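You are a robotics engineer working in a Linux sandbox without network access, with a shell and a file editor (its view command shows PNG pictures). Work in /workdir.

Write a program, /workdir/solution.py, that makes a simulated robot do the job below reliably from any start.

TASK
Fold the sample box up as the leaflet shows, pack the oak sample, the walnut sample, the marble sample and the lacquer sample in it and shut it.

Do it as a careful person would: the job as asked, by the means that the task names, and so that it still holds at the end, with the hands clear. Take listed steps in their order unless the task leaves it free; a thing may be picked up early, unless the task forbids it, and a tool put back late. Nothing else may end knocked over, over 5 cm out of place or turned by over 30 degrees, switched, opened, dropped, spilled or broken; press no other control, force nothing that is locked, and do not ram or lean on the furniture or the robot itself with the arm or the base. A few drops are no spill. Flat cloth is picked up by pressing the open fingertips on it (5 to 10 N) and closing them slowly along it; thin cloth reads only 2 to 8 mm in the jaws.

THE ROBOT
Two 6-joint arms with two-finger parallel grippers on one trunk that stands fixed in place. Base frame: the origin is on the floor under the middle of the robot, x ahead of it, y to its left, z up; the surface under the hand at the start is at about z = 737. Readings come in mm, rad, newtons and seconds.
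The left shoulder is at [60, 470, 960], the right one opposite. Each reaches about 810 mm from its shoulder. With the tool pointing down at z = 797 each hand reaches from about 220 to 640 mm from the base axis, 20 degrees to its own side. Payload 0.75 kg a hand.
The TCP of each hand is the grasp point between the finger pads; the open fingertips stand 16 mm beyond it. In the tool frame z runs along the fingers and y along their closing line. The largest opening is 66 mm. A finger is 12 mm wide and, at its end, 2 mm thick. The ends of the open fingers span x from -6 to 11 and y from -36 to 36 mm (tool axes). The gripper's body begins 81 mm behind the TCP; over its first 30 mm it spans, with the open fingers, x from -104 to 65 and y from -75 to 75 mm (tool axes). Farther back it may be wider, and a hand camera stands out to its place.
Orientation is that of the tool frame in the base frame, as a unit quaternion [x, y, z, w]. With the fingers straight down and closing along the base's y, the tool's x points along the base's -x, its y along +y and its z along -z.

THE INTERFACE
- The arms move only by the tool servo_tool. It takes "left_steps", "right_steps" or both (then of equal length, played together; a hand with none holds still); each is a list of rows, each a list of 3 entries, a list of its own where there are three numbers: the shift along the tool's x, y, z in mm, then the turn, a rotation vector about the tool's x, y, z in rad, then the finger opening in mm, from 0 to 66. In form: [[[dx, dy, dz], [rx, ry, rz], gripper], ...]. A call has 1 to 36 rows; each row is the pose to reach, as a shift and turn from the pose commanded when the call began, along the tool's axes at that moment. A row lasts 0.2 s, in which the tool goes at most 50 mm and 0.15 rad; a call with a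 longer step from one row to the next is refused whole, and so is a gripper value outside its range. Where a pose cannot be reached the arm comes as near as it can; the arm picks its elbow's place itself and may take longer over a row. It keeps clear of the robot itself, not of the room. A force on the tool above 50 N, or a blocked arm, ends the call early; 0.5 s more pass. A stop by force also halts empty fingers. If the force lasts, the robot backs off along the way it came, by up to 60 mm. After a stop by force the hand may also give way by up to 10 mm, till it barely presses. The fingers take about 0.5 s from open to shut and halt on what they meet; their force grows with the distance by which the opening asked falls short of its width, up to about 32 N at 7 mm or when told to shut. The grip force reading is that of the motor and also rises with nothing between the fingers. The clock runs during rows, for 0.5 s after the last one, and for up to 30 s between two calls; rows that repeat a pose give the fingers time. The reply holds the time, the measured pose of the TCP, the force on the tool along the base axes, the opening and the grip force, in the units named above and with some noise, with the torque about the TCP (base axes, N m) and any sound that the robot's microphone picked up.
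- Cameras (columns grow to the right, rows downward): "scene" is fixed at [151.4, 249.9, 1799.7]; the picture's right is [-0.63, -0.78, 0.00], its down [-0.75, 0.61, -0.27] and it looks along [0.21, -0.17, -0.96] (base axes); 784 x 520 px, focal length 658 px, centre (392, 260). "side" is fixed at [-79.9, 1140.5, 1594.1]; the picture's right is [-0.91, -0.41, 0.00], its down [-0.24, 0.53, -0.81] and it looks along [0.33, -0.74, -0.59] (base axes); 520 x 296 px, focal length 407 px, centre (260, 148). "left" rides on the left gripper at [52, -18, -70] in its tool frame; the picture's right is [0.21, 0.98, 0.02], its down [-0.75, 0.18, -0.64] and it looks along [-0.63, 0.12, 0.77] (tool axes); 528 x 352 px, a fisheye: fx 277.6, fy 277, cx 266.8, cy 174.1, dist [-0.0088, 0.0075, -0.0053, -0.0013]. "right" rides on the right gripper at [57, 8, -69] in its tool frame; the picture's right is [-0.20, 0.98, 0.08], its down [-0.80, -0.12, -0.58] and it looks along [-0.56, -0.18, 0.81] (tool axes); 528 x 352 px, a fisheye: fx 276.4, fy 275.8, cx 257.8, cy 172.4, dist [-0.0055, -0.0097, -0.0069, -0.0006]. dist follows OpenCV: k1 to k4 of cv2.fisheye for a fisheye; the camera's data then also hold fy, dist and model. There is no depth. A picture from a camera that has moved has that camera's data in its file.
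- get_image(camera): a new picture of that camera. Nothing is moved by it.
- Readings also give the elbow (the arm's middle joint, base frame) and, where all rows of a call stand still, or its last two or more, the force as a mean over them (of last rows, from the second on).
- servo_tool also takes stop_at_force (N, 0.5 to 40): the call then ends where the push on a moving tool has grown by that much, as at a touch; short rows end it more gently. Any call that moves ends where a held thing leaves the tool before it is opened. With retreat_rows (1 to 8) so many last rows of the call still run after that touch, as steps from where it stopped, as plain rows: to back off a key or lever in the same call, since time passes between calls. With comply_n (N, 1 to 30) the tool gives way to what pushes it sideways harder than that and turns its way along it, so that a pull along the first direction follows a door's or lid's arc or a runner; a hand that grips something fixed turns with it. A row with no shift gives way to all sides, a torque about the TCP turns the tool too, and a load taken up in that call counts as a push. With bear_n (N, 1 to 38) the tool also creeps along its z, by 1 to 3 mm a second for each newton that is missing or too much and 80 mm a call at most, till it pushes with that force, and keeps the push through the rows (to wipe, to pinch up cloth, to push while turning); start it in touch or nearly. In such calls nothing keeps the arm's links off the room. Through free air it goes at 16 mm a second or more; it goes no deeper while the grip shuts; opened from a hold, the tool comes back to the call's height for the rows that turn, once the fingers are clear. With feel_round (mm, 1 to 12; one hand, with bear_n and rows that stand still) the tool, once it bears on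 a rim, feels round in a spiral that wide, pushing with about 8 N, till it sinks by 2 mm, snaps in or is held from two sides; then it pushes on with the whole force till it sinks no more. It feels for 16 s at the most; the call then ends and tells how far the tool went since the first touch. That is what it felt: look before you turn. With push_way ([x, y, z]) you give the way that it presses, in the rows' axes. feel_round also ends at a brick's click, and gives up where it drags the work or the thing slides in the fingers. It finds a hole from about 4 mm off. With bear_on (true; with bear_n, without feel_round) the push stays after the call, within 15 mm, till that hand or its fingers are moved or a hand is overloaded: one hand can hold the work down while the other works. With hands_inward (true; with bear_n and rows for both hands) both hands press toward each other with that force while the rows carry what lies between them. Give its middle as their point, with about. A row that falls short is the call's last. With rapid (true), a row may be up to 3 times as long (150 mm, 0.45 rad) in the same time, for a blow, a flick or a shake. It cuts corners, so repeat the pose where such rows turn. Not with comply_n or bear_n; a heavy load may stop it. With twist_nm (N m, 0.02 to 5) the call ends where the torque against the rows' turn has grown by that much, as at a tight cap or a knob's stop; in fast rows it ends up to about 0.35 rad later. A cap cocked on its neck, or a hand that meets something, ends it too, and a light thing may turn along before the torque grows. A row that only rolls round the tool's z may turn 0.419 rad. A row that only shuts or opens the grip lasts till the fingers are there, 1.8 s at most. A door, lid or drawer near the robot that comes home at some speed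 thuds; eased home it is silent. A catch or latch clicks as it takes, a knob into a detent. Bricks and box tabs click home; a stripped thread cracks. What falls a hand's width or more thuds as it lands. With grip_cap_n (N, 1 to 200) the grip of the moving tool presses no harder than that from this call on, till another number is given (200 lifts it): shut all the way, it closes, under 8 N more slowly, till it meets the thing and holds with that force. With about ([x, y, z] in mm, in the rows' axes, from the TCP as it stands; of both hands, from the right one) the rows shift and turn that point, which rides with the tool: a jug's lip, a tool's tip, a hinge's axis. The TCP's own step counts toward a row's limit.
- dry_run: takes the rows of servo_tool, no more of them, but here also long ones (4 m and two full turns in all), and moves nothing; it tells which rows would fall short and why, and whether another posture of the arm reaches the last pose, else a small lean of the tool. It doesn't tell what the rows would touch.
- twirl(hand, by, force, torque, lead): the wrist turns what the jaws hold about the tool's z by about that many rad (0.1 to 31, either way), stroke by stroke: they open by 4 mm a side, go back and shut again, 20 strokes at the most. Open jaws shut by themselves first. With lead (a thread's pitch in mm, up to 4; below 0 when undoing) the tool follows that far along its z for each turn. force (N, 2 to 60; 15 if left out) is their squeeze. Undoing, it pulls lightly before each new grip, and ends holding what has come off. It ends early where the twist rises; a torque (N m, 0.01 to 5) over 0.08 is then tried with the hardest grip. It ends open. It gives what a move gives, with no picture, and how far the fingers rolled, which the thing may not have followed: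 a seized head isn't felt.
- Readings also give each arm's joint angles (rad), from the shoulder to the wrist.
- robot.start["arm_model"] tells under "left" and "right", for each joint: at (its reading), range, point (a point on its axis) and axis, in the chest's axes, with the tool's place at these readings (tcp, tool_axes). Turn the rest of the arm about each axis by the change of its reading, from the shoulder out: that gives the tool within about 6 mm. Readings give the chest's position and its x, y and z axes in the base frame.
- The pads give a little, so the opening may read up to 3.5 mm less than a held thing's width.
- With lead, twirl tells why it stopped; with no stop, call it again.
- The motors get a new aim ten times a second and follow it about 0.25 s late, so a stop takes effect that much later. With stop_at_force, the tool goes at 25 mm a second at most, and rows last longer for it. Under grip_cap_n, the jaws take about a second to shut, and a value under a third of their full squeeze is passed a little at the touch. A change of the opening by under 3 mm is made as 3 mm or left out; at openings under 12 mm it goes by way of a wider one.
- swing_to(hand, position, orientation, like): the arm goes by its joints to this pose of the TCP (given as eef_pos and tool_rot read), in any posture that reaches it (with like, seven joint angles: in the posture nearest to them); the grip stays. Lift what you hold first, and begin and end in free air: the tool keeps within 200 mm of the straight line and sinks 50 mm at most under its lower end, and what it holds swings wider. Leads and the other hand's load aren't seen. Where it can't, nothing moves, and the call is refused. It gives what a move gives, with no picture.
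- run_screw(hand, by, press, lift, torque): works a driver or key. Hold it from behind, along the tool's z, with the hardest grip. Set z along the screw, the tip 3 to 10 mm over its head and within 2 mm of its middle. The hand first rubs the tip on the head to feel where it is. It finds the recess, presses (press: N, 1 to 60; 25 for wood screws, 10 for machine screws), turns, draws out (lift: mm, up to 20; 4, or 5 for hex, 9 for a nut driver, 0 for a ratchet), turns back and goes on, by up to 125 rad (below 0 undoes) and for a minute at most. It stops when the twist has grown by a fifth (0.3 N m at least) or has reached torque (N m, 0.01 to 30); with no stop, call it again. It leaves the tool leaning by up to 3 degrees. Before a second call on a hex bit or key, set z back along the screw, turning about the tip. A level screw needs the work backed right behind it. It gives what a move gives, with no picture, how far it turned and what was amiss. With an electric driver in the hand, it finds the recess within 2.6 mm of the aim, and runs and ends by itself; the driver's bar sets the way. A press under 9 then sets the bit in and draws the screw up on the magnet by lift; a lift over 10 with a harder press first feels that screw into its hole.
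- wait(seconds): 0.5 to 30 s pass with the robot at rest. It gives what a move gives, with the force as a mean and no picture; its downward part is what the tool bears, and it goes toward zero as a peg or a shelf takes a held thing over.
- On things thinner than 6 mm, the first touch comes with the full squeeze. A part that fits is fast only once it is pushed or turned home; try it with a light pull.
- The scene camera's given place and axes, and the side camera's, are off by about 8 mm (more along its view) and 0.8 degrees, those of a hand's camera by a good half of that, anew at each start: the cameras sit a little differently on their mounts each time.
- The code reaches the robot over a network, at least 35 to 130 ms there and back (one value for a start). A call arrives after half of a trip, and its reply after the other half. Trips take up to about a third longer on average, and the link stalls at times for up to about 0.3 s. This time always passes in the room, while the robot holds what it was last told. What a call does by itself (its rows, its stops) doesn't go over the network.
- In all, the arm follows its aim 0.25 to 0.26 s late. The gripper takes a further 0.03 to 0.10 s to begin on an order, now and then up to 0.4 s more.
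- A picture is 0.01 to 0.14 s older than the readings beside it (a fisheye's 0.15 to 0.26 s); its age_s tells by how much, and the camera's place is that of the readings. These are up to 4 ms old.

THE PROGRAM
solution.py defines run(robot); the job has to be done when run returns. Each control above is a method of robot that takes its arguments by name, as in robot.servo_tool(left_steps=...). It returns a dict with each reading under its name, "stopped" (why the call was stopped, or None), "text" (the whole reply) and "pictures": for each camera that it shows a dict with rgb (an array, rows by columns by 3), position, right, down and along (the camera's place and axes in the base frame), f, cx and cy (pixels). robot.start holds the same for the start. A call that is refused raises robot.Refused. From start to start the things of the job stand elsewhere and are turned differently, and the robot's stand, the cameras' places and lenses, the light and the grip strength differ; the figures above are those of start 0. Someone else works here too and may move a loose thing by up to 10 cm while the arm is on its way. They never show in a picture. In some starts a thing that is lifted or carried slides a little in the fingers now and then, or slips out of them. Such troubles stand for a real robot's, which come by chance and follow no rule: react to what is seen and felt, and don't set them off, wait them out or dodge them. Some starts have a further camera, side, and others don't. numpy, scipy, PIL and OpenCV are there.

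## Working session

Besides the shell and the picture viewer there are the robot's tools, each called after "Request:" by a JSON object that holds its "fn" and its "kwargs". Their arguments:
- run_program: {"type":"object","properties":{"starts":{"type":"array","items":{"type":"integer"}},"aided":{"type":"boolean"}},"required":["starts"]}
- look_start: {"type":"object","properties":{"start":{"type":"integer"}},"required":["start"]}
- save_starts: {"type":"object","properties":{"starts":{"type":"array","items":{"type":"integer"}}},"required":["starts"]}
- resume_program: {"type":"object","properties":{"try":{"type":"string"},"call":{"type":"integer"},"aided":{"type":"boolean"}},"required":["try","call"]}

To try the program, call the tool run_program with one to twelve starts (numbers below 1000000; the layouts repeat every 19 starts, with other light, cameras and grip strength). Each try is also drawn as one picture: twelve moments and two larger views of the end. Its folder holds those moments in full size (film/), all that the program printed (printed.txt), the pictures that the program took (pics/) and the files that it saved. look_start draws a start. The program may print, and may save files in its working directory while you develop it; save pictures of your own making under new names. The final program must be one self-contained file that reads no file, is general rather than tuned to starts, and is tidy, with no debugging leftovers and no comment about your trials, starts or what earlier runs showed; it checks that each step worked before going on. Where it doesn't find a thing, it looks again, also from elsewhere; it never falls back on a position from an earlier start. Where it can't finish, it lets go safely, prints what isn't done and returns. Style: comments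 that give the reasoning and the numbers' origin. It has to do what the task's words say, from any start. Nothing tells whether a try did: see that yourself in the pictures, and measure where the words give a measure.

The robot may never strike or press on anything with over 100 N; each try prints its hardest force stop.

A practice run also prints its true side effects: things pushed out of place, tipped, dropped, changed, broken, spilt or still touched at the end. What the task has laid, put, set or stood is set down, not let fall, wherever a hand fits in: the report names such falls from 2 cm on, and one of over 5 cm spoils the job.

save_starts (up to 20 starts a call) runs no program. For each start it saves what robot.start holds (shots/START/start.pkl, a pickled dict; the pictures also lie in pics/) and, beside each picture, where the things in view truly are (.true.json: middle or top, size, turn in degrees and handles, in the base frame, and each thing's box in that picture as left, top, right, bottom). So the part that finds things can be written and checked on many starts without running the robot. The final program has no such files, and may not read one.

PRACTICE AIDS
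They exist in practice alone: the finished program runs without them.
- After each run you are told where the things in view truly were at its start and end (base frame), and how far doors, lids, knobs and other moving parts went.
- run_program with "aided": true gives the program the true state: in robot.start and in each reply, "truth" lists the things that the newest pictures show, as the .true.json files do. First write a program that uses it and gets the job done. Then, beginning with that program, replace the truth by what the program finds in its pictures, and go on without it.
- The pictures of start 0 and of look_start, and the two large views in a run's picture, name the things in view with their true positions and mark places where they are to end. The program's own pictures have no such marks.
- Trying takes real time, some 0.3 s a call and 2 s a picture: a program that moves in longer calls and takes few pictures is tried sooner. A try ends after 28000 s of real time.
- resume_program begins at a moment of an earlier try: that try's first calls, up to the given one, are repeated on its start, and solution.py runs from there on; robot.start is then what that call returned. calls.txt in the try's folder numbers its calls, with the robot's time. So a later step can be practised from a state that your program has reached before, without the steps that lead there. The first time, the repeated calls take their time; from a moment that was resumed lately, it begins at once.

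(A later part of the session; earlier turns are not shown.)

```bash
cd /workdir && sed -n 1,235p src/e_fold.py
```

```text
# ---------------------------------------------------------------- folding

# A crease bends elastically by 14 degrees and yields beyond. Held for some seconds,
# it comes to rest at 0.6 of the farthest angle that it was bent to.
KEPT, SET_TIME = 0.6, 14
LEANS = (0, 10, -10, 20, -20, 30, -30)


def check(bench, panel, low, high):
    if not low <= bench.blank.angle[panel] <= high:
        bench.unsure[panel] = high + 25
        raise Setback(f"the {panel} stands at {bench.blank.angle[panel]:.0f} degrees")


def overbend(bench, panel, rest):
    """How far to bend a crease for it to rest at an angle; farther if it fell short before."""
    short = rest - bench.blank.angle[panel]
    return (rest + (min(short, 8) if short < 25 else 0)) / KEPT


def pry(bench, arm, panel, length, places, height):
    """Raise a flat panel's edge, `length` beyond its crease, so that a finger gets under it.

    One fingertip presses on the card short of the crease and the other draws the edge
    toward it; then the hand tips over with the edge. The sides mostly need a firm grip.
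    That can make the inner tip slide, so every third try is with a light one.
    """
    blank, rig = bench.blank, bench.rig
    _, outward, crease, _ = PANELS[panel]
    if blank.height(panel) > height:
        return

    def at(z, tilt, width, along, lean, flip):
        point = level(outward) * (crease + length + spare - OPEN) + level(outward + 90) * along
        return blank.touch(point + UP * z, outward, lean, tilt, flip, width, -1)

    def make(*option):
        return [at(*pose, *option) for pose in ((18, -7, OPEN), *[(2, tilt, 54) for tilt in (2, 15, 28, 42)])]

    def tip(finger):
        return arm.pose.p + finger * way.option[2] * arm.pose.R[:, 1] * arm.width / 2

    def feel(z, tilt, finger):
        rig.move(arm, [at(z, tilt, OPEN, *way.option)], turn=0.05, dwell=1)
        return tip(finger)[2]

    spare = 6  # between the edge and the outer fingertip
    way = bench.alone(f"lift the {panel}", rig.ways(
        arm, make, product(places, range(-30, 31, 5), FLIPS),
        lambda along, lean, flip: 0.05 * abs(along) + 0.6 * abs(lean),
        sample_balls(bench.samples.values()) + [0, 0, 0, 5]))
    bench.reach(way, UP * 60)
    bench.expect({panel: 25})
    for _ in range(3):  # feel for the table with the outer tip and for the card with the inner
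        arm.push = -21 * UP
        drop = -feel(8, -7, 1) + feel(CARD, 1, -1)
        DEV.state(bench, f"drop {drop:.1f}", arm)  # DEV
        if drop > 0.9:
            break
        bench.leave(arm, UP * 10)  # both stood on the card
        spare += 3
        rig.move(arm, [at(18, -7, OPEN, *way.option)])

    def jaws(tilt, width=41):
        # The hand follows the inner tip where that has slid, or it would drag the blank.
        pose = at(CARD, tilt, min(arm.width, 59) - max(tilt, 0) / 14, *way.option)
        return opened(shifted(pose, (tip(-1) - inner) * [1, 1, 0]), width)

    def squeeze(pose, turn=0.03, dwell=0, grip=9):
        rig.move(arm, [pose], turn=turn, dwell=dwell, grip_cap_n=grip)
        DEV.state(bench, f"tipped {np.degrees(np.arcsin(way.option[2] * pose.R[2, 1])):.1f} G{DEV.force.get(arm.name + '_grip', 0):.0f}", arm)  # DEV

    # The jaws shut with the outer tip just off the table, which may end short of it.
    # Then that tip goes right down, to have all of the edge's height to hold on to.
    tilt = -np.degrees(((drop if drop < 4.5 else CARD) - 1) / OPEN)
    rig.move(arm, [at(CARD, tilt, OPEN, *way.option)], turn=0.03)
    inner, outer, away = tip(-1), tip(1), level(outward + blank.yaw)
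    squeeze(jaws(tilt), dwell=5)
    if (outer - tip(1)) @ away < 2:  # it still sticks to the table
        squeeze(jaws(tilt + 0.9), dwell=3)
    lowest, low, shut = jaws(tilt - 2, arm.width - 1), jaws(tilt - 1, arm.width - 1), jaws(tilt - 0.8)
    squeeze(lowest, dwell=1)
    # A joint that hardly moves at first would stay stuck, so all are set on their way now.
    arm.heading = np.sign(arm.inverse(*jaws(15)[:2], arm.goal_q) - arm.goal_q)
    # An arm that draws in as it tips loses 6 N of its push to the friction in its joints.
    arm.push = -(21 + 6 * ((inner - arm.shoulder) @ away > 0)) * UP - 4 * away
    squeeze(low, dwell=1)
    squeeze(shut, dwell=4)
    if (bench.setbacks + (panel in SIDES)) % 3:
        squeeze(jaws(2))
        arm.push = arm.push - 4 * away
        for tilt, turn, grip in ((18, 0.015, 16), (38, 0.03, 12)):
            rig.bear_down(arm, 2 * grip + 2)
            squeeze(jaws(tilt), turn, grip=grip)
    else:
        squeeze(jaws(18), turn=0.05)
        squeeze(jaws(38), turn=0.07)
    rig.wait(5)
    # The jaws open about the inner tip, which presses less, lest they drive it into the table.
    arm.push, held = -10 * UP, arm.pose
    rig.move(arm, [opened(shifted(held, UP + way.option[2] * held.R[:, 1] * more / 2), held.width + more)
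                   for more in (0, 0, 4, 8, 12)], dwell=1, grip_cap_n=200)
    bench.leave(arm, UP * 55 + away * 8)
    bench.look(arm, level(outward)[1] * crease)
    if blank.height(panel) <= height:
        raise Setback(f"the {panel} did not come up")


def fold_side(bench, side):
    """Leaflet, step 2: a finger pushes a side wall up and over."""
    blank, rig, arm = bench.blank, bench.rig, bench.rig.left
    _, outward, crease, _ = PANELS[side]
    pry(bench, arm, side, 48, (0, 30, -30, 60, -60), 16)
    start = np.clip(blank.angle[side] - 20, 7, 60)
    over = np.linspace(92, 138, 5)  # from about 130 on, its ears wedge on the flat walls

    def make(y, lean, first_tilt, flip):
        def at(angle, r, tilt, less=(0, 0)):
            out, z = r * cos_sin(angle) + CARD / 2 * cos_sin(angle - 90) + (crease, CARD / 2) - less
            return blank.touch(level(outward) * out + (0, y, z), outward, lean, tilt, flip, 60, 1)

        # Up to upright the edge rides on the pad, 11 mm above its tip; then the tip pushes.
        return [at(start, 53, first_tilt),
                *[at(max(angle, start + 10), 48, first_tilt, (4, 11)) for angle in (19, 35, 50, 65, 80)],
                *[at(angle, 37, 0) for angle in over]]

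    if not 71 < blank.angle[side] < 100:
        ways = rig.ways(arm, make, product((25, 45, 65), LEANS, (-8, 0), FLIPS),
                        lambda y, lean, tilt, flip: 0.1 * y + 0.15 * abs(lean) + tilt,
                        sample_balls(bench.samples.values()))
        # The wall comes far over the floor, so the holding fingers stand off the middle.
        ways = [way._replace(balls=np.vstack([way.balls, blank.folded({side: 125}).balls()])) for way in ways]
        way = bench.held(f"fold the {side}", ways, on_card(-40, -60, -105, x=-14 * level(outward)[0]), [0])
        bench.reach(way, UP * 60)
        bench.expect({side: 79})
        inward = -level(outward + blank.yaw)
        arm.push = 2 * inward
        rig.move(arm, way.poses[1:7], step=5)
        arm.push = 3 * inward - 4 * UP
        rig.move(arm, way.poses[7:], step=5)
        rig.insist(arm, tipped(outward + blank.yaw, -over[-1])[:, 2])
        DEV.state(bench, "over", arm)  # DEV
        rig.wait(SET_TIME)
        arm.push = np.zeros(3)
        # On the way back the inner finger frees the wall, should its ears have wedged.
        astride = shifted(way.poses[7], -21 * inward - 9 * UP)
        rig.move(arm, way.poses[-2:6:-1] + [astride, opened(shifted(astride, -17 * inward), 36)],
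                 step=8, dwell=1, touching=True)
        bench.leave(arm, UP * 45)
        bench.look(arm, 0)
    check(bench, side, 71, 100)


def fold_ear(bench, ear):
    """Leaflet, step 3: jaws that do not quite grip turn an ear in about its crease."""
    blank, rig = bench.blank, bench.rig
    side = PANELS[ear].parent
    back = PANELS[ear].outward > 0
    # A back ear that is short of square jams the back wall; the front wall pushes its own in.
    arm, rest, least = (rig.left, 93, 87) if back else (rig.right, 86, 76)
    edge = (level(PANELS[side].outward) * 137.5 + level(PANELS[ear].outward) * 118)[:2]
    over = overbend(bench, ear, rest)

    def make(lean, flip):
        def at(angle, lead, width, side_at=blank.angle[side]):
            def pinch(angles):
                return blank.folded(angles).pinch(ear, edge, PANELS[side].outward, 0, flip, width)

            top = pinch({ear: angle, side: side_at}).p
            R = tipped(bearing(arm.shoulder - top), lean) @ pinch({ear: angle + lead, side: 90}).R
            return Pose(top + 13 * R[:, 2], R, width)

        # The side is first pulled out a little, or the ear would catch on the flat wall's edge.
        # Last it is drawn upright, as friction then keeps it 5 degrees steeper.
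        start = blank.angle[ear]
        first = [at(angle, lead, 9, 73) for angle, lead in ((-3, 0), (0, 18), (25, 18)) if start < 20]
        return [at(start, 0, 36), at(start, 0, 9), *first,
                *[at(angle, 18, 9) for angle in np.linspace(max(start, 40), over, 7)],
                at(135, 18, 9, 90), at(115, 12, 9, 90), at(108, 5, 16, 88), at(100, 0, 28, 85)]

    if blank.angle[ear] < least:
        ways = rig.ways(arm, make, product((0, 8, 15, 22, 30), FLIPS), lambda lean, flip: 0.7 * lean)
        spots = on_card(-40, -60, -105) if back else on_card(40, 65, 110, 150)
        way = bench.held(f"fold the {ear}", ways, spots, [edge[1]])
        bench.reach(way, UP * 40)
        bench.expect({ear: rest})
        rig.move(arm, way.poses[1:2], dwell=3, grip_cap_n=200)
        rig.move(arm, way.poses[2:-4], step=6, touching=True)
        rig.insist(arm)
        DEV.state(bench, "over", arm)  # DEV
        rig.wait(SET_TIME)
        rig.move(arm, way.poses[-4:], step=8, dwell=2, touching=True)
        bench.leave(arm, UP * 40)
        bench.look(arm, edge[1] * 0.7)
    check(bench, ear, least, 110)


def front_strip(wall, curl, along, off):
    """Point in the box frame, `along` the inner wall and `off` its outer face.

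    `wall` is the front wall's angle and `curl` the sum of the two creases at its top,
    of which the outer one takes about a third.
    """
    top = curl / 3
    out, z = (48.1 * cos_sin(wall) + 6.9 * cos_sin(wall + top) + along * cos_sin(wall + curl)
              + off * cos_sin(wall + curl - 90))
    return vec(0, -86.5 - out, CARD / 2 + z)


def straddle(blank, rear, front, lean, flip):
    """The pose with one fingertip on each of two points in the box's middle plane."""
    tilt = bearing((front - rear)[1:] * [-1, 1])
    return blank.touch(rear, -90, lean, tilt, flip, norm(front - rear), -1)


def fold_front(bench):
    """Leaflet, steps 4 and 5: raise the front wall, roll it over the ears and lock it.

    The back of one finger pushes the strip up and over. Then the other finger backs
    the wall, and the jaws close the inner wall on it.
    """
    blank, rig, arm = bench.blank, bench.rig, bench.rig.right
    creases = ("front wall", "wall top", "inner wall")
    if rig.clicks:  # it clicked home before a setback
        note_locked(bench)
        return bench.look(arm, -60)
    pry(bench, arm, "inner wall", 46.5, (0,), 12)

    def make(x, lean, flip):
        # The strip may start half folded. The fingertip leads it once it slopes by less than
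        # 36 degrees, and keeps the wall short of upright, or that would wedge between the sides.
        wall_now, curl_now = blank.angle["front wall"], max(sum(map(blank.angle.get, creases[1:])), 25)
        path = [(0, curl_now - 18, 54, -40, 0), (0, curl_now - 10, 37, -40, 0)] + [
```

```bash
cd /workdir; sed -n 150,300p src/d_bench.py
```

```text
        if arm is self.holder:
            self.release()

        def make(y, z):
            return [Pose(vec(290, y * arm.side, z), hand_axes(90), OPEN)]

        way = self.rig.best(self.rig.ways(arm, make, product((380, 480), (960, 1040)),
                                          lambda y, z: 0.02 * (y + z), self.things()), "rest")
        if norm(arm.goal.p - way.poses[0].p) > 20:
            self.rig.travel(arm, way.poses[0], way.q, self.things())

    def reach(self, way, offset):
        """Travel to a place `offset` from a way's first pose, then go straight to that."""
        arm, first = way.arm, way.poses[0]
        self.rig.travel(arm, arm.drawn_in(shifted(first, offset)), way.q, self.things())
        self.rig.move(arm, [first], step=15)
        self.rig.settle(arm)

    def skim(self, arm, poses):
        """Feel for the table at the first pose, then go on just above it.

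        The fingertips are grippy, so one that drags on the table jams and has to be raised.
        """
        arm.push = -12 * UP
        self.rig.move(arm, poses[:1], dwell=1)
        arm.push, height = np.zeros(3), arm.pose.p[2] - arm.goal.p[2] + 0.6
        trim, last = -0.6, poses[0]
        for pose in between(arm.goal, poses[1:], 12, 0.1):
            for _ in range(4):
                self.rig.move(arm, [shifted(pose, UP * (height + trim))], step=6, turn=0.04, touching=True)
                lag = arm.pose.p - pose.p
                trim = np.clip(trim - 0.6 * (lag[2] - height), -4, 4)
                if norm(lag[:2]) < 5.5:
                    break
                height += 0.3
                self.rig.move(arm, [shifted(last, UP * (height + trim + 3)), shifted(last, UP * (height + trim))],
                              touching=True)
            else:
                return
            last = pose

    def drag(self, arm, poses):
        """Come down on card at the first pose, then go on with a light pressure on it.

        An arm that lags also presses harder, so the lag is turned into a push ahead.
        """
        self.rig.move(arm, poses[:1], step=5, touching=True)
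        arm.push = -8 * UP
        self.rig.move(arm, poses[:1])
        height = arm.pose.p[2] - arm.goal.p[2]
        for pose in between(arm.goal, poses[1:], 15, 0.1):
            lag = np.inf
            while lag > 9:
                self.rig.move(arm, [shifted(pose, UP * height)], step=6)
                short = (pose.p - arm.pose.p) * [1, 1, 0]
                lag = norm(short)
                arm.push = arm.push + 0.25 * short * (lag > 4.5)
                if norm(arm.push[:2]) > 14:
                    arm.push = np.zeros(3)
                    self.rig.move(arm, [shifted(arm.goal, -short)], touching=True)
                    return

    def leave(self, arm, offset):
        arm.push = np.zeros(3)
        self.rig.move(arm, [arm.drawn_in(shifted(arm.goal, offset))], step=12, touching=True)

    def release(self):
        if self.holder:
            arm, self.holder = self.holder, None
            self.leave(arm, UP * (self.blank.place[2] + 80 - arm.goal.p[2]))

    def alone(self, purpose, ways):
        """Choose among the ways of a one-handed step, with the other hand at rest."""
        if self.holder:
            self.let_go()
        if ways:
            arm = max(ways, key=lambda way: self.rig.merit(way, way.margin)).arm
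            self.rest(self.rig.other(arm))
            ways = [way for way in ways if way.arm is arm]
        return self.rig.best(ways, purpose)

    def holds(self, arm, spots):
        """Ways to press both fingertips on one of some spots of the box frame, the first ones best."""
        def make(spot, closing, lean, flip, width):
            pose = self.blank.touch(vec(*spot), closing, lean * arm.side, 0, flip, width)
            return [shifted(pose, UP * 10), pose]

        return self.rig.ways(
            arm, make, product(spots, (0, 30 * arm.side), (0, 15, 28, 40, 50), FLIPS, (OPEN, 24)),
            lambda spot, closing, lean, flip, width: 3 * spots.index(spot) + 0.05 * lean - 0.1 * width,
            self.things()[norm(self.things()[:, :3] - self.blank.to_base(WALL_TOP)) > 60]
            if WALL_TOP in spots else self.things())

    def held(self, purpose, ways, spots, look_at):
        """Choose a way and a hold that keep clear of each other, and hold the box down.

        Returns the way as it is after a look at the box in that hold.
        """
        rig = self.rig
        holder = rig.other(rig.best(ways, purpose).arm)
        holds = self.holds(holder, spots)
        if not holds:
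            raise OutOfReach(f"no hand reaches to hold the box to {purpose}")

        def in_place(hold):
            return (self.holder is holder and norm(hold.poses[1].p - holder.goal.p) < 12
                    and abs(hold.q - holder.goal_q).max() < 0.12 and hold.poses[1].width == holder.goal.width)

        def room(way, hold):
            return min(way.margin, hold.margin + 10, rig.apart(way.arm, way.balls, hold.balls) + 10)

        way, hold = max(product(ways, holds), key=lambda pair: (
            rig.merit(pair[0], room(*pair)) - pair[1].cost + 10 * in_place(pair[1])))
        DEV.log("held", purpose, way.option, round(way.margin), hold.option, round(hold.margin), round(room(way, hold)), in_place(hold))  # DEV
        if room(way, hold) < -10:
            raise OutOfReach(f"the hands are in each other's way to {purpose}")
        if not in_place(hold):
            self.rest(way.arm)
            self.release()
            self.reach(hold, UP * (70 - hold.option[0][2]))
            self.holder, holder.push = holder, -UP * HOLD_FORCE
            rig.move(holder, hold.poses[1:])
            self.look(way.arm, *look_at)
        return way._replace(poses=way.make(*way.option))

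    def withdraw(self, arm):
        if arm is not self.holder and (arm.goal.p[2] < self.blank.place[2] + 60
                                       or gap(arm.balls(arm.q, arm.width), self.things()) < 15):
            arm.push = np.zeros(3)
            self.rig.move(arm, [opened(shifted(arm.pose, UP * 4), arm.goal.width)], touching=True)
            self.rig.move(arm, [opened(arm.goal, arm.width + 20)], dwell=2, touching=True, grip_cap_n=200)
            self.leave(arm, 20 * UP - 50 * arm.goal.R[:, 2])
        self.rest(arm)

    def let_go(self):
        """Free both hands from whatever they touch: the holding one last, unless it is in the way."""
        first, last = sorted(self.rig.arms, key=lambda arm: arm is self.holder)
        try:
            self.withdraw(first)
            self.withdraw(last)
        except Setback:
            self.withdraw(last)
            self.withdraw(first)


HOLD_FORCE = 22  # the table's friction then takes some 10 N sideways
WALL_TOP = (0, -83, 51)  # the middle of the locked front wall's top


def on_card(*ys, x=0):
    return [(x, y, 2) for y in ys]
```

```bash
cd /workdir && python3 dev/mk.py "DEV.patience=4;DEV.last=2;DEV.tips=True" && sed -n 150,323p src/a_core.py && sed -n 400,440p src/a_core.py
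```

```text
2746 lines
SAG = vec(0, -0.0028, -0.0018, -0.0135, -0.0026, 0)
DEAD_BAND = vec(0.0027, 0.0095, 0.0072, 0.0018, 0.0033, 0.004)
DEAD_BAND_PER_LOAD = vec(0, 0.00125, 0, 0, 0, 0)
# Balls that cover the hand, measured in pictures of it: tool x, tool y (a finger's
# from its pad), height above the fingertips, radius.
FINGER_BALLS = [(0, 2, 5, 6), (0, 5, 20, 12), (0, 10, 45, 19), (0, 12, 75, 26)]
BODY_BALLS = ([(0, y, 107, 27) for y in (-54, -20, 20, 54)]
              + [(0, 0, height, 40) for height in (145, 185, 216)]
              + [(58, 0, 97, 25), (-55, 0, 135, 33), (-80, 0, 135, 33)])


class Arm:
    """Kinematics of one arm, and what has to be commanded to get it somewhere.

    `q` are true joint angles: the readings plus the calibrated `offset`.
    """

    def __init__(self, name, reply):
        self.name = name
        self.side = 1 if name == "left" else -1
        self.signs = vec(-self.side, 1, 1, -self.side, 1, -self.side)
        self.shoulder = vec(60, 470 * self.side, reply["chest position"][2])
        # Calibration: joint offsets, shift of the shoulder, error of the camera mount.
        self.offset, self.shift, self.mount = np.zeros(6), np.zeros(3), np.zeros(6)
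        self.drift = np.zeros(3)  # from where the hand is to where the robot takes it to be
        self.push = np.zeros(3)  # force that the fingertips are to exert
        self.read(reply)
        self.start_over(min(self.width, OPEN))

    def read(self, reply):
        # The position is read more finely than the joints, so it refines them.
        q = np.delete(reply[self.name + "_joint angles"], 2)
        R = self.forward(q)[1]
        tip = reply[self.name + "_eef_pos"] + R[:, 2] * TCP_TO_TIP + self.shift
        self.reading = self.inverse(tip, R, q)
        self.width, self.force = reply[self.name + "_width"], norm(reply[self.name + "_force"])

    @property
    def q(self):
        return self.reading + self.offset

    @property
    def pose(self):
        return Pose(*self.forward(self.q), self.width)

    def stopped(self):
        """After a stop the robot commands the place where the arm is, sag included."""
        self.command = self.reading + self.lead(self.q, 0)
        self.command_known = False

    def start_over(self, width):
        """Take the place where the arm is as its goal."""
        self.stopped()
        self.goal_q, self.goal = self.q, opened(self.pose, width)
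        self.heading, self.trim = np.zeros(6), np.zeros(6)

    def chain(self, q):
        """Shoulder, elbow, wrist, the tool's axes and the six joint axes."""
        a = q * self.signs
        waist = about(2, a[0])
        fore = waist @ about(1, a[1] + a[2] - np.pi / 2)
        rolled = fore @ about(0, a[3])
        R = (rolled @ about(1, a[4]) @ about(0, a[5]))[:, ::-1] * [-1, 1, 1]
        shoulder = self.shoulder + self.shift
        elbow = shoulder + waist @ about(1, a[1] + KINK)[:, 2] * UPPER_ARM
        axes = vec(waist[:, 2], waist[:, 1], waist[:, 1], fore[:, 0], rolled[:, 1], R[:, 2])
        return shoulder, elbow, elbow + fore[:, 0] * FOREARM, R, axes * self.signs[:, None]

    def forward(self, q):
        wrist, R = self.chain(q)[2:4]
        return wrist + R[:, 2] * WRIST_TO_TIP, R

    def inverse(self, p, R, near):
        """Joint angles for a pose: of the two wrist postures, the one nearer `near`."""
        wrist = p - R[:, 2] * WRIST_TO_TIP - self.shoulder - self.shift
        a, b = UPPER_ARM, FOREARM
        span = np.clip(norm(wrist), 20, a + b - 1e-3)
        upper = (np.arctan2(norm(wrist[:2]), wrist[2])
                 - np.arccos((a * a + span * span - b * b) / (2 * a * span)))
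        bend = np.pi - np.arccos((a * a + b * b - span * span) / (2 * a * b))
        waist = np.arctan2(wrist[1], wrist[0])
        fore = about(2, waist) @ about(1, upper + bend - np.pi / 2)
        M = fore.T @ (R * [-1, 1, 1])[:, ::-1]
        postures = []
        for k in (1, -1):
            q = self.signs * vec(waist, upper - KINK, bend + KINK,
                                 np.arctan2(k * M[1, 0], -k * M[2, 0]),
                                 k * np.arccos(np.clip(M[0, 0], -1, 1)),
                                 np.arctan2(k * M[0, 1], k * M[0, 2]))
            postures.append(near + (q - near + np.pi) % (2 * np.pi) - np.pi)
        return min(postures, key=lambda q: abs(q - near).sum())

    def posture(self, pose):
        """Joint angles for a pose, with the forearm not rolled much past a quarter turn."""
        q = self.inverse(pose.p, pose.R, vec(0.8, 0.8, 1, 0, 0.3, 0))
        other = q * [1, 1, 1, 1, -1, 1] - np.sign(q) * [0, 0, 0, np.pi, 0, np.pi]
        return min(q, other, key=lambda q: abs(q[3]) + 0.66 * (q[4] < 0))

    def lead(self, q, heading):
        """How far the command must lie ahead of q, for joints going by `heading`."""
        shoulder, elbow, wrist, R, axes = self.chain(q)
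        pivots = vec(shoulder, shoulder, elbow, wrist, wrist, wrist)
        load = np.zeros(6)
        for mass, middle, carriers in ((0.8, 0.3 * shoulder + 0.7 * elbow, 2),
                                       (0.85, 0.3 * elbow + 0.7 * wrist, 3),
                                       (0.9, wrist + R[:, 2] * 90, 5)):
            lever = middle - pivots
            torque = (axes[:, 1] * lever[:, 0] - axes[:, 0] * lever[:, 1]) * mass * 9.81e-3
            load[:carriers] += torque[:carriers]
        return load * SAG + heading * (DEAD_BAND + abs(load) * DEAD_BAND_PER_LOAD)

    def jacobian(self, q):
        """How the fingertips move with each joint, in m/rad."""
        shoulder, elbow, wrist, R, axes = self.chain(q)
        return np.cross(axes, wrist + R[:, 2] * WRIST_TO_TIP
                        - vec(shoulder, shoulder, elbow, wrist, wrist, wrist)) / 1000

    def command_for(self, q):
        """The command that brings the joints to q while the tips exert `push`."""
        give = self.jacobian(q) @ self.push / STIFFNESS
        return q - self.offset + self.lead(q, self.heading) + self.trim + give

    def digs_in(self, q, motion):
        """Whether tips that are held back from a level motion press down about as hard as they push."""
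        J = self.jacobian(q)
        force = np.linalg.solve(J.T / STIFFNESS @ J, motion)
        return -force[2] > 0.95 * force @ motion / norm(motion)

    def tcp(self, command):
        """The TCP's pose for a command, as the robot itself reckons it."""
        p, R = self.forward(command)
        return p - self.shift - R[:, 2] * TCP_TO_TIP, R

    def steps(self, rows):
        """Joint commands with openings as servo_tool's argument."""
        p0, R0 = self.tcp(self.command)
        poses = [(*self.tcp(command), float(np.clip(width, 0, OPEN))) for command, width in rows]
        return {self.name + "_steps": [[(R0.T @ (p - p0)).tolist(), to_rotvec(R0.T @ R).tolist(), width]
                                       for p, R, width in poses]}

    def balls(self, q, width):
        """Rows of x, y, z, radius that cover the hand and the forearm."""
        _, elbow, wrist, R, _ = self.chain(q)
        hand = vec(*[(x, k * (width / 2 + y), height, radius)
                     for x, y, height, radius in FINGER_BALLS for k in (1, -1)], *BODY_BALLS)
        hand[:, 2] = WRIST_TO_TIP - hand[:, 2]
        hand[:, :3] = wrist + hand[:, :3] @ R.T
        forearm = np.full((6, 4), 55.0)
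        forearm[:, :3] = wrist + np.outer(np.arange(1, 7) / 6, elbow - wrist)
        return np.vstack([hand, forearm])

    def drawn_in(self, pose):
        """The pose, drawn toward the shoulder if the wrist would be out of reach."""
        wrist = pose.p - pose.R[:, 2] * WRIST_TO_TIP - self.shoulder
        reach = np.sqrt(592 ** 2 - wrist[2] ** 2) - 0.15 * max(wrist[2], 0)
        return shifted(pose, -wrist * [1, 1, 0] * max(0, 1 - reach / norm(wrist[:2])))


def gap(balls, others):
    """The least distance between two sets of balls."""
    if not len(balls) or not len(others):
        return np.inf
    return (cdist(balls[:, :3], others[:, :3]) - balls[:, 3:] - others[:, 3]).min()


# ---------------------------------------------------------------- moving both arms

# The platform that carries the arms overhangs the table: front edge, underside, top.
PLATFORM_X, PLATFORM_LOW, PLATFORM_HIGH = 192.0, 773.0, 833.0
TABLE_Z = 737.0  # as told, to within 10 mm; the calibration finds the true height
NO_BALLS = np.zeros((0, 4))

# A checked way for one arm. `margin` is the room to spare, in mm or their like.
Way = namedtuple("Way", "arm make option poses q balls margin cost")
                row = re.search(r"in row (\d+)", reply["text"])
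                rows = split[(int(row.group(1)) if row else len(split[:36])) - 1:]
            elif reply["stopped"] or "out of reach" in reply["text"]:
                arm.start_over(width)
                other.stopped()
                raise Setback(f"the {arm.name} arm was stopped: {reply['stopped'] or 'out of reach'}")

    def settle(self, arm):
        """In free air, close in on the goal until it is met to about a millimetre."""
        for _ in range(3):
            if norm(arm.pose.p - arm.goal.p) > 1.2:
                self.move(arm, [arm.goal])
        if norm(arm.pose.p - arm.goal.p) > 6:
            arm.trim[:] = 0
            raise Setback(f"something is in the {arm.name} hand's way")

    def insist(self, arm, along=None):
        """Against springy card the arm gives by about 2 mm a newton: push to make that up.

        With `along`, only what is missing in that direction counts.
        """
        for _ in range(2):
            short = arm.goal.p - arm.pose.p
            if along is not None:
                short = along * (along @ short)
            if norm(short) > 1.2:
                arm.push = arm.push + np.clip(0.7 * short, -4, 4)
                self.move(arm, [arm.goal])

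    def bear_down(self, arm, force):
        """Press hard, going by the force reading, since that stops a call at 50 N."""
        for _ in range(4):
            arm.push = arm.push - UP * np.clip(0.8 * (force - arm.force), -5, 18)
            self.move(arm, [arm.goal])

    def pin_command(self, arm):
        """Rows count from the last command, which only swing_to sets outright."""
        if not arm.command_known:
            arm.trim[:] = 0
            command = arm.command_for(arm.goal_q)
            p, R = arm.tcp(command)
```

Request:
{"fn": "run_program", "kwargs": {"starts": [4005,4009], "aided": true}}

```text
start 4005: the program ran to its end; ended at 695 s after 367 calls; force stops 0; side effects: none; picture: runs/140_start4005/film.png
truly, at the start (base frame, mm): sample box middle [472.0, 234.0, 736.0], turned 2.0 degrees; oak sample middle [567.0, -74.0, 744.0], turned 161.0 degrees; sample box inside top [472.0, 236.0, 737.0], turned 2.0 degrees; walnut sample middle [350.0, -78.0, 744.0], turned -57.0 degrees; marble sample middle [543.0, -199.0, 744.0], turned 155.0 degrees; lacquer sample middle [465.0, -111.0, 744.0], turned -110.0 degrees; sample box left front ear middle [362.0, 117.0, 736.0], turned to -0.0 degrees (shut 90.0, open 0.0); sample box left side middle [357.0, 229.0, 736.0], turned to 0.0 degrees (shut 90.0, open 0.0); sample box front wall middle [477.0, 123.0, 736.0], turned to -0.0 degrees (shut 90.0, open 0.0); sample box wall top middle [478.0, 96.0, 736.0], turned to -0.0 degrees (shut 90.0, open 0.0); sample box inner wall middle [479.0, 69.0, 736.0], turned to 0.0 degrees (shut 90.0, open 0.0); sample box left back ear middle [352.0, 339.0, 736.0], turned to 0.0 degrees (shut 90.0, open 0.0); sample box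 right front ear middle [592.0, 126.0, 736.0], turned to -0.0 degrees (shut 90.0, open 0.0); sample box back wall middle [468.0, 345.0, 736.0], turned to -0.0 degrees (shut 90.0, open 0.0); sample box right side middle [588.0, 239.0, 736.0], turned to 0.0 degrees (shut 90.0, open 0.0); sample box right back ear middle [583.0, 349.0, 736.0], turned to 0.0 degrees (shut 90.0, open 0.0)
truly, at the end (base frame, mm): sample box middle [435.0, 74.0, 736.0], turned 0.0 degrees; oak sample middle [593.0, -308.0, 744.0], turned 106.0 degrees; sample box inside top [435.0, 76.0, 738.0], turned 0.0 degrees; walnut sample middle [263.0, -260.0, 744.0], turned -45.0 degrees; marble sample middle [551.0, -218.0, 744.0], turned 116.0 degrees; lacquer sample middle [494.0, -298.0, 744.0], turned -67.0 degrees; sample box left lid wing middle [329.0, 293.0, 736.0], turned to 0.0 degrees (shut 90.0, open 0.0); sample box lid flap middle [434.0, 391.0, 736.0], turned to 0.0 degrees (shut 90.0, open 0.0); sample box lid middle [434.0, 290.0, 736.0], turned to 0.0 degrees (shut 90.0, open 0.0); sample box left back ear middle [319.0, 184.0, 736.0], turned to 0.2 degrees (shut 90.0, open 0.0); sample box back wall middle [435.0, 185.0, 736.0], turned to -0.0 degrees (shut 90.0, open 0.0); sample box right lid wing middle [540.0, 294.0, 736.0], turned to 0.0 degrees (shut 90.0, open 0.0); sample box left side middle [319.0, 74.0, 736.0], turned to 0.0 degrees (shut 90.0, open 0.0); sample box inner wall middle [436.0, -91.0, 736.0], turned to -0.0 degrees (shut 90.0, open 0.0); sample box right back ear middle [550.0, 185.0, 736.0], turned to 0.0 degrees (shut 90.0, open 0.0); sample box left front ear middle [320.0, -39.0, 736.0], turned to 0.8 degrees (shut 90.0, open 0.0)
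truly, parts that move: sample box left front ear turns from 90 (shut) to 0 (open) degrees: -0 at the start, -0 to 0.8 on the way, 0.8 at the end; sample box left side turns from 90 (shut) to 0 (open) degrees: 0 at the start, 0 to 4.8 on the way, 0 at the end; sample box front wall turns from 90 (shut) to 0 (open) degrees: -0 at the start, -0 to 0.3 on the way, 0.1 at the end; sample box wall top turns from 90 (shut) to 0 (open) degrees: -0 at the start, -0 to -0 on the way, 0 at the end; sample box inner wall turns from 90 (shut) to 0 (open) degrees: 0 at the start, 0 to 0 on the way, -0 at the end; sample box left back ear turns from 90 (shut) to 0 (open) degrees: 0 at the start, 0 to 0.2 on the way, 0.2 at the end; sample box right front ear turns from 90 (shut) to 0 (open) degrees: -0 at the start, -0 to 0.5 on the way, 0.5 at the end; sample box back wall turns from 90 (shut) to 0 (open) degrees: -0 at the start, -0 to -0 on the way, -0 at the end
Could not fold the left side: the left side did not come up.

start 4009: the program ran to its end; ended at 693 s after 350 calls; force stops 0; side effects: none; picture: runs/140_start4009/film.png
truly, at the start (base frame, mm): sample box middle [489.0, 228.0, 738.0], turned 12.0 degrees; oak sample middle [308.0, -141.0, 746.0], turned -9.0 degrees; sample box inside top [489.0, 229.0, 740.0], turned 12.0 degrees; walnut sample middle [508.0, -53.0, 746.0], turned 55.0 degrees; marble sample middle [348.0, -17.0, 746.0], turned -122.0 degrees; lacquer sample middle [447.0, -187.0, 746.0], turned -153.0 degrees; sample box left side middle [376.0, 203.0, 738.0], turned to 0.0 degrees (shut 90.0, open 0.0); sample box left front ear middle [400.0, 93.0, 738.0], turned to -0.0 degrees (shut 90.0, open 0.0); sample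 box left back ear middle [353.0, 311.0, 738.0], turned to 0.0 degrees (shut 90.0, open 0.0); sample box front wall middle [512.0, 119.0, 738.0], turned to -0.0 degrees (shut 90.0, open 0.0); sample box back wall middle [466.0, 336.0, 738.0], turned to -0.0 degrees (shut 90.0, open 0.0); sample box wall top middle [518.0, 93.0, 738.0], turned to -0.0 degrees (shut 90.0, open 0.0); sample box inner wall middle [523.0, 66.0, 738.0], turned to 0.0 degrees (shut 90.0, open 0.0); sample box left lid wing middle [340.0, 420.0, 738.0], turned to 0.0 degrees (shut 90.0, open 0.0); sample box right side middle [602.0, 252.0, 738.0], turned to 0.0 degrees (shut 90.0, open 0.0); sample box lid middle [443.0, 439.0, 738.0], turned to 0.0 degrees (shut 90.0, open 0.0)
truly, at the end (base frame, mm): sample box middle [401.0, 73.0, 738.0], turned -2.0 degrees; oak sample middle [556.0, -219.0, 746.0], turned -64.0 degrees; sample box inside top [401.0, 75.0, 740.0], turned -2.0 degrees; walnut sample middle [597.0, -300.0, 746.0], turned 107.0 degrees; marble sample middle [597.0, -126.0, 746.0], turned -58.0 degrees; lacquer sample middle [486.0, -272.0, 746.0], turned -66.0 degrees; sample box left lid wing middle [305.0, 297.0, 738.0], turned to 0.0 degrees (shut 90.0, open 0.0); sample box lid flap middle [414.0, 390.0, 738.0], turned to 0.0 degrees (shut 90.0, open 0.0); sample box lid middle [410.0, 289.0, 738.0], turned to -0.0 degrees (shut 90.0, open 0.0); sample box left back ear middle [290.0, 188.0, 738.0], turned to 0.0 degrees (shut 90.0, open 0.0); sample box back wall middle [406.0, 184.0, 738.0], turned to 0.0 degrees (shut 90.0, open 0.0); sample box right lid wing middle [516.0, 288.0, 738.0], turned to 0.0 degrees (shut 90.0, open 0.0); sample box left side middle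 [285.0, 78.0, 738.0], turned to 0.0 degrees (shut 90.0, open 0.0); sample box inner wall middle [394.0, -92.0, 739.0], turned to -0.0 degrees (shut 90.0, open 0.0); sample box right back ear middle [521.0, 178.0, 738.0], turned to 0.1 degrees (shut 90.0, open 0.0); sample box wall top middle [395.0, -65.0, 738.0], turned to 0.0 degrees (shut 90.0, open 0.0)
truly, parts that move: sample box left side turns from 90 (shut) to 0 (open) degrees: 0 at the start, 0 to 6.2 on the way, 0 at the end; sample box left front ear turns from 90 (shut) to 0 (open) degrees: -0 at the start, -0 to -0 on the way, 0 at the end; sample box left back ear turns from 90 (shut) to 0 (open) degrees: 0 at the start, 0 to 0 on the way, 0 at the end; sample box front wall turns from 90 (shut) to 0 (open) degrees: -0 at the start, -0 to 0.1 on the way, 0.1 at the end; sample box back wall turns from 90 (shut) to 0 (open) degrees: -0 at the start, -0 to -0 on the way, 0 at the end; sample box wall top turns from 90 (shut) to 0 (open) degrees: -0 at the start, -0 to 0.1 on the way, 0 at the end; sample box inner wall turns from 90 (shut) to 0 (open) degrees: 0 at the start, 0 to 0 on the way, -0 at the end; sample box left lid wing turns from 90 (shut) to 0 (open) degrees: 0 at the start, 0 to 0 on the way, 0 at the end
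Could not fold the left side: the left side did not come up.
```

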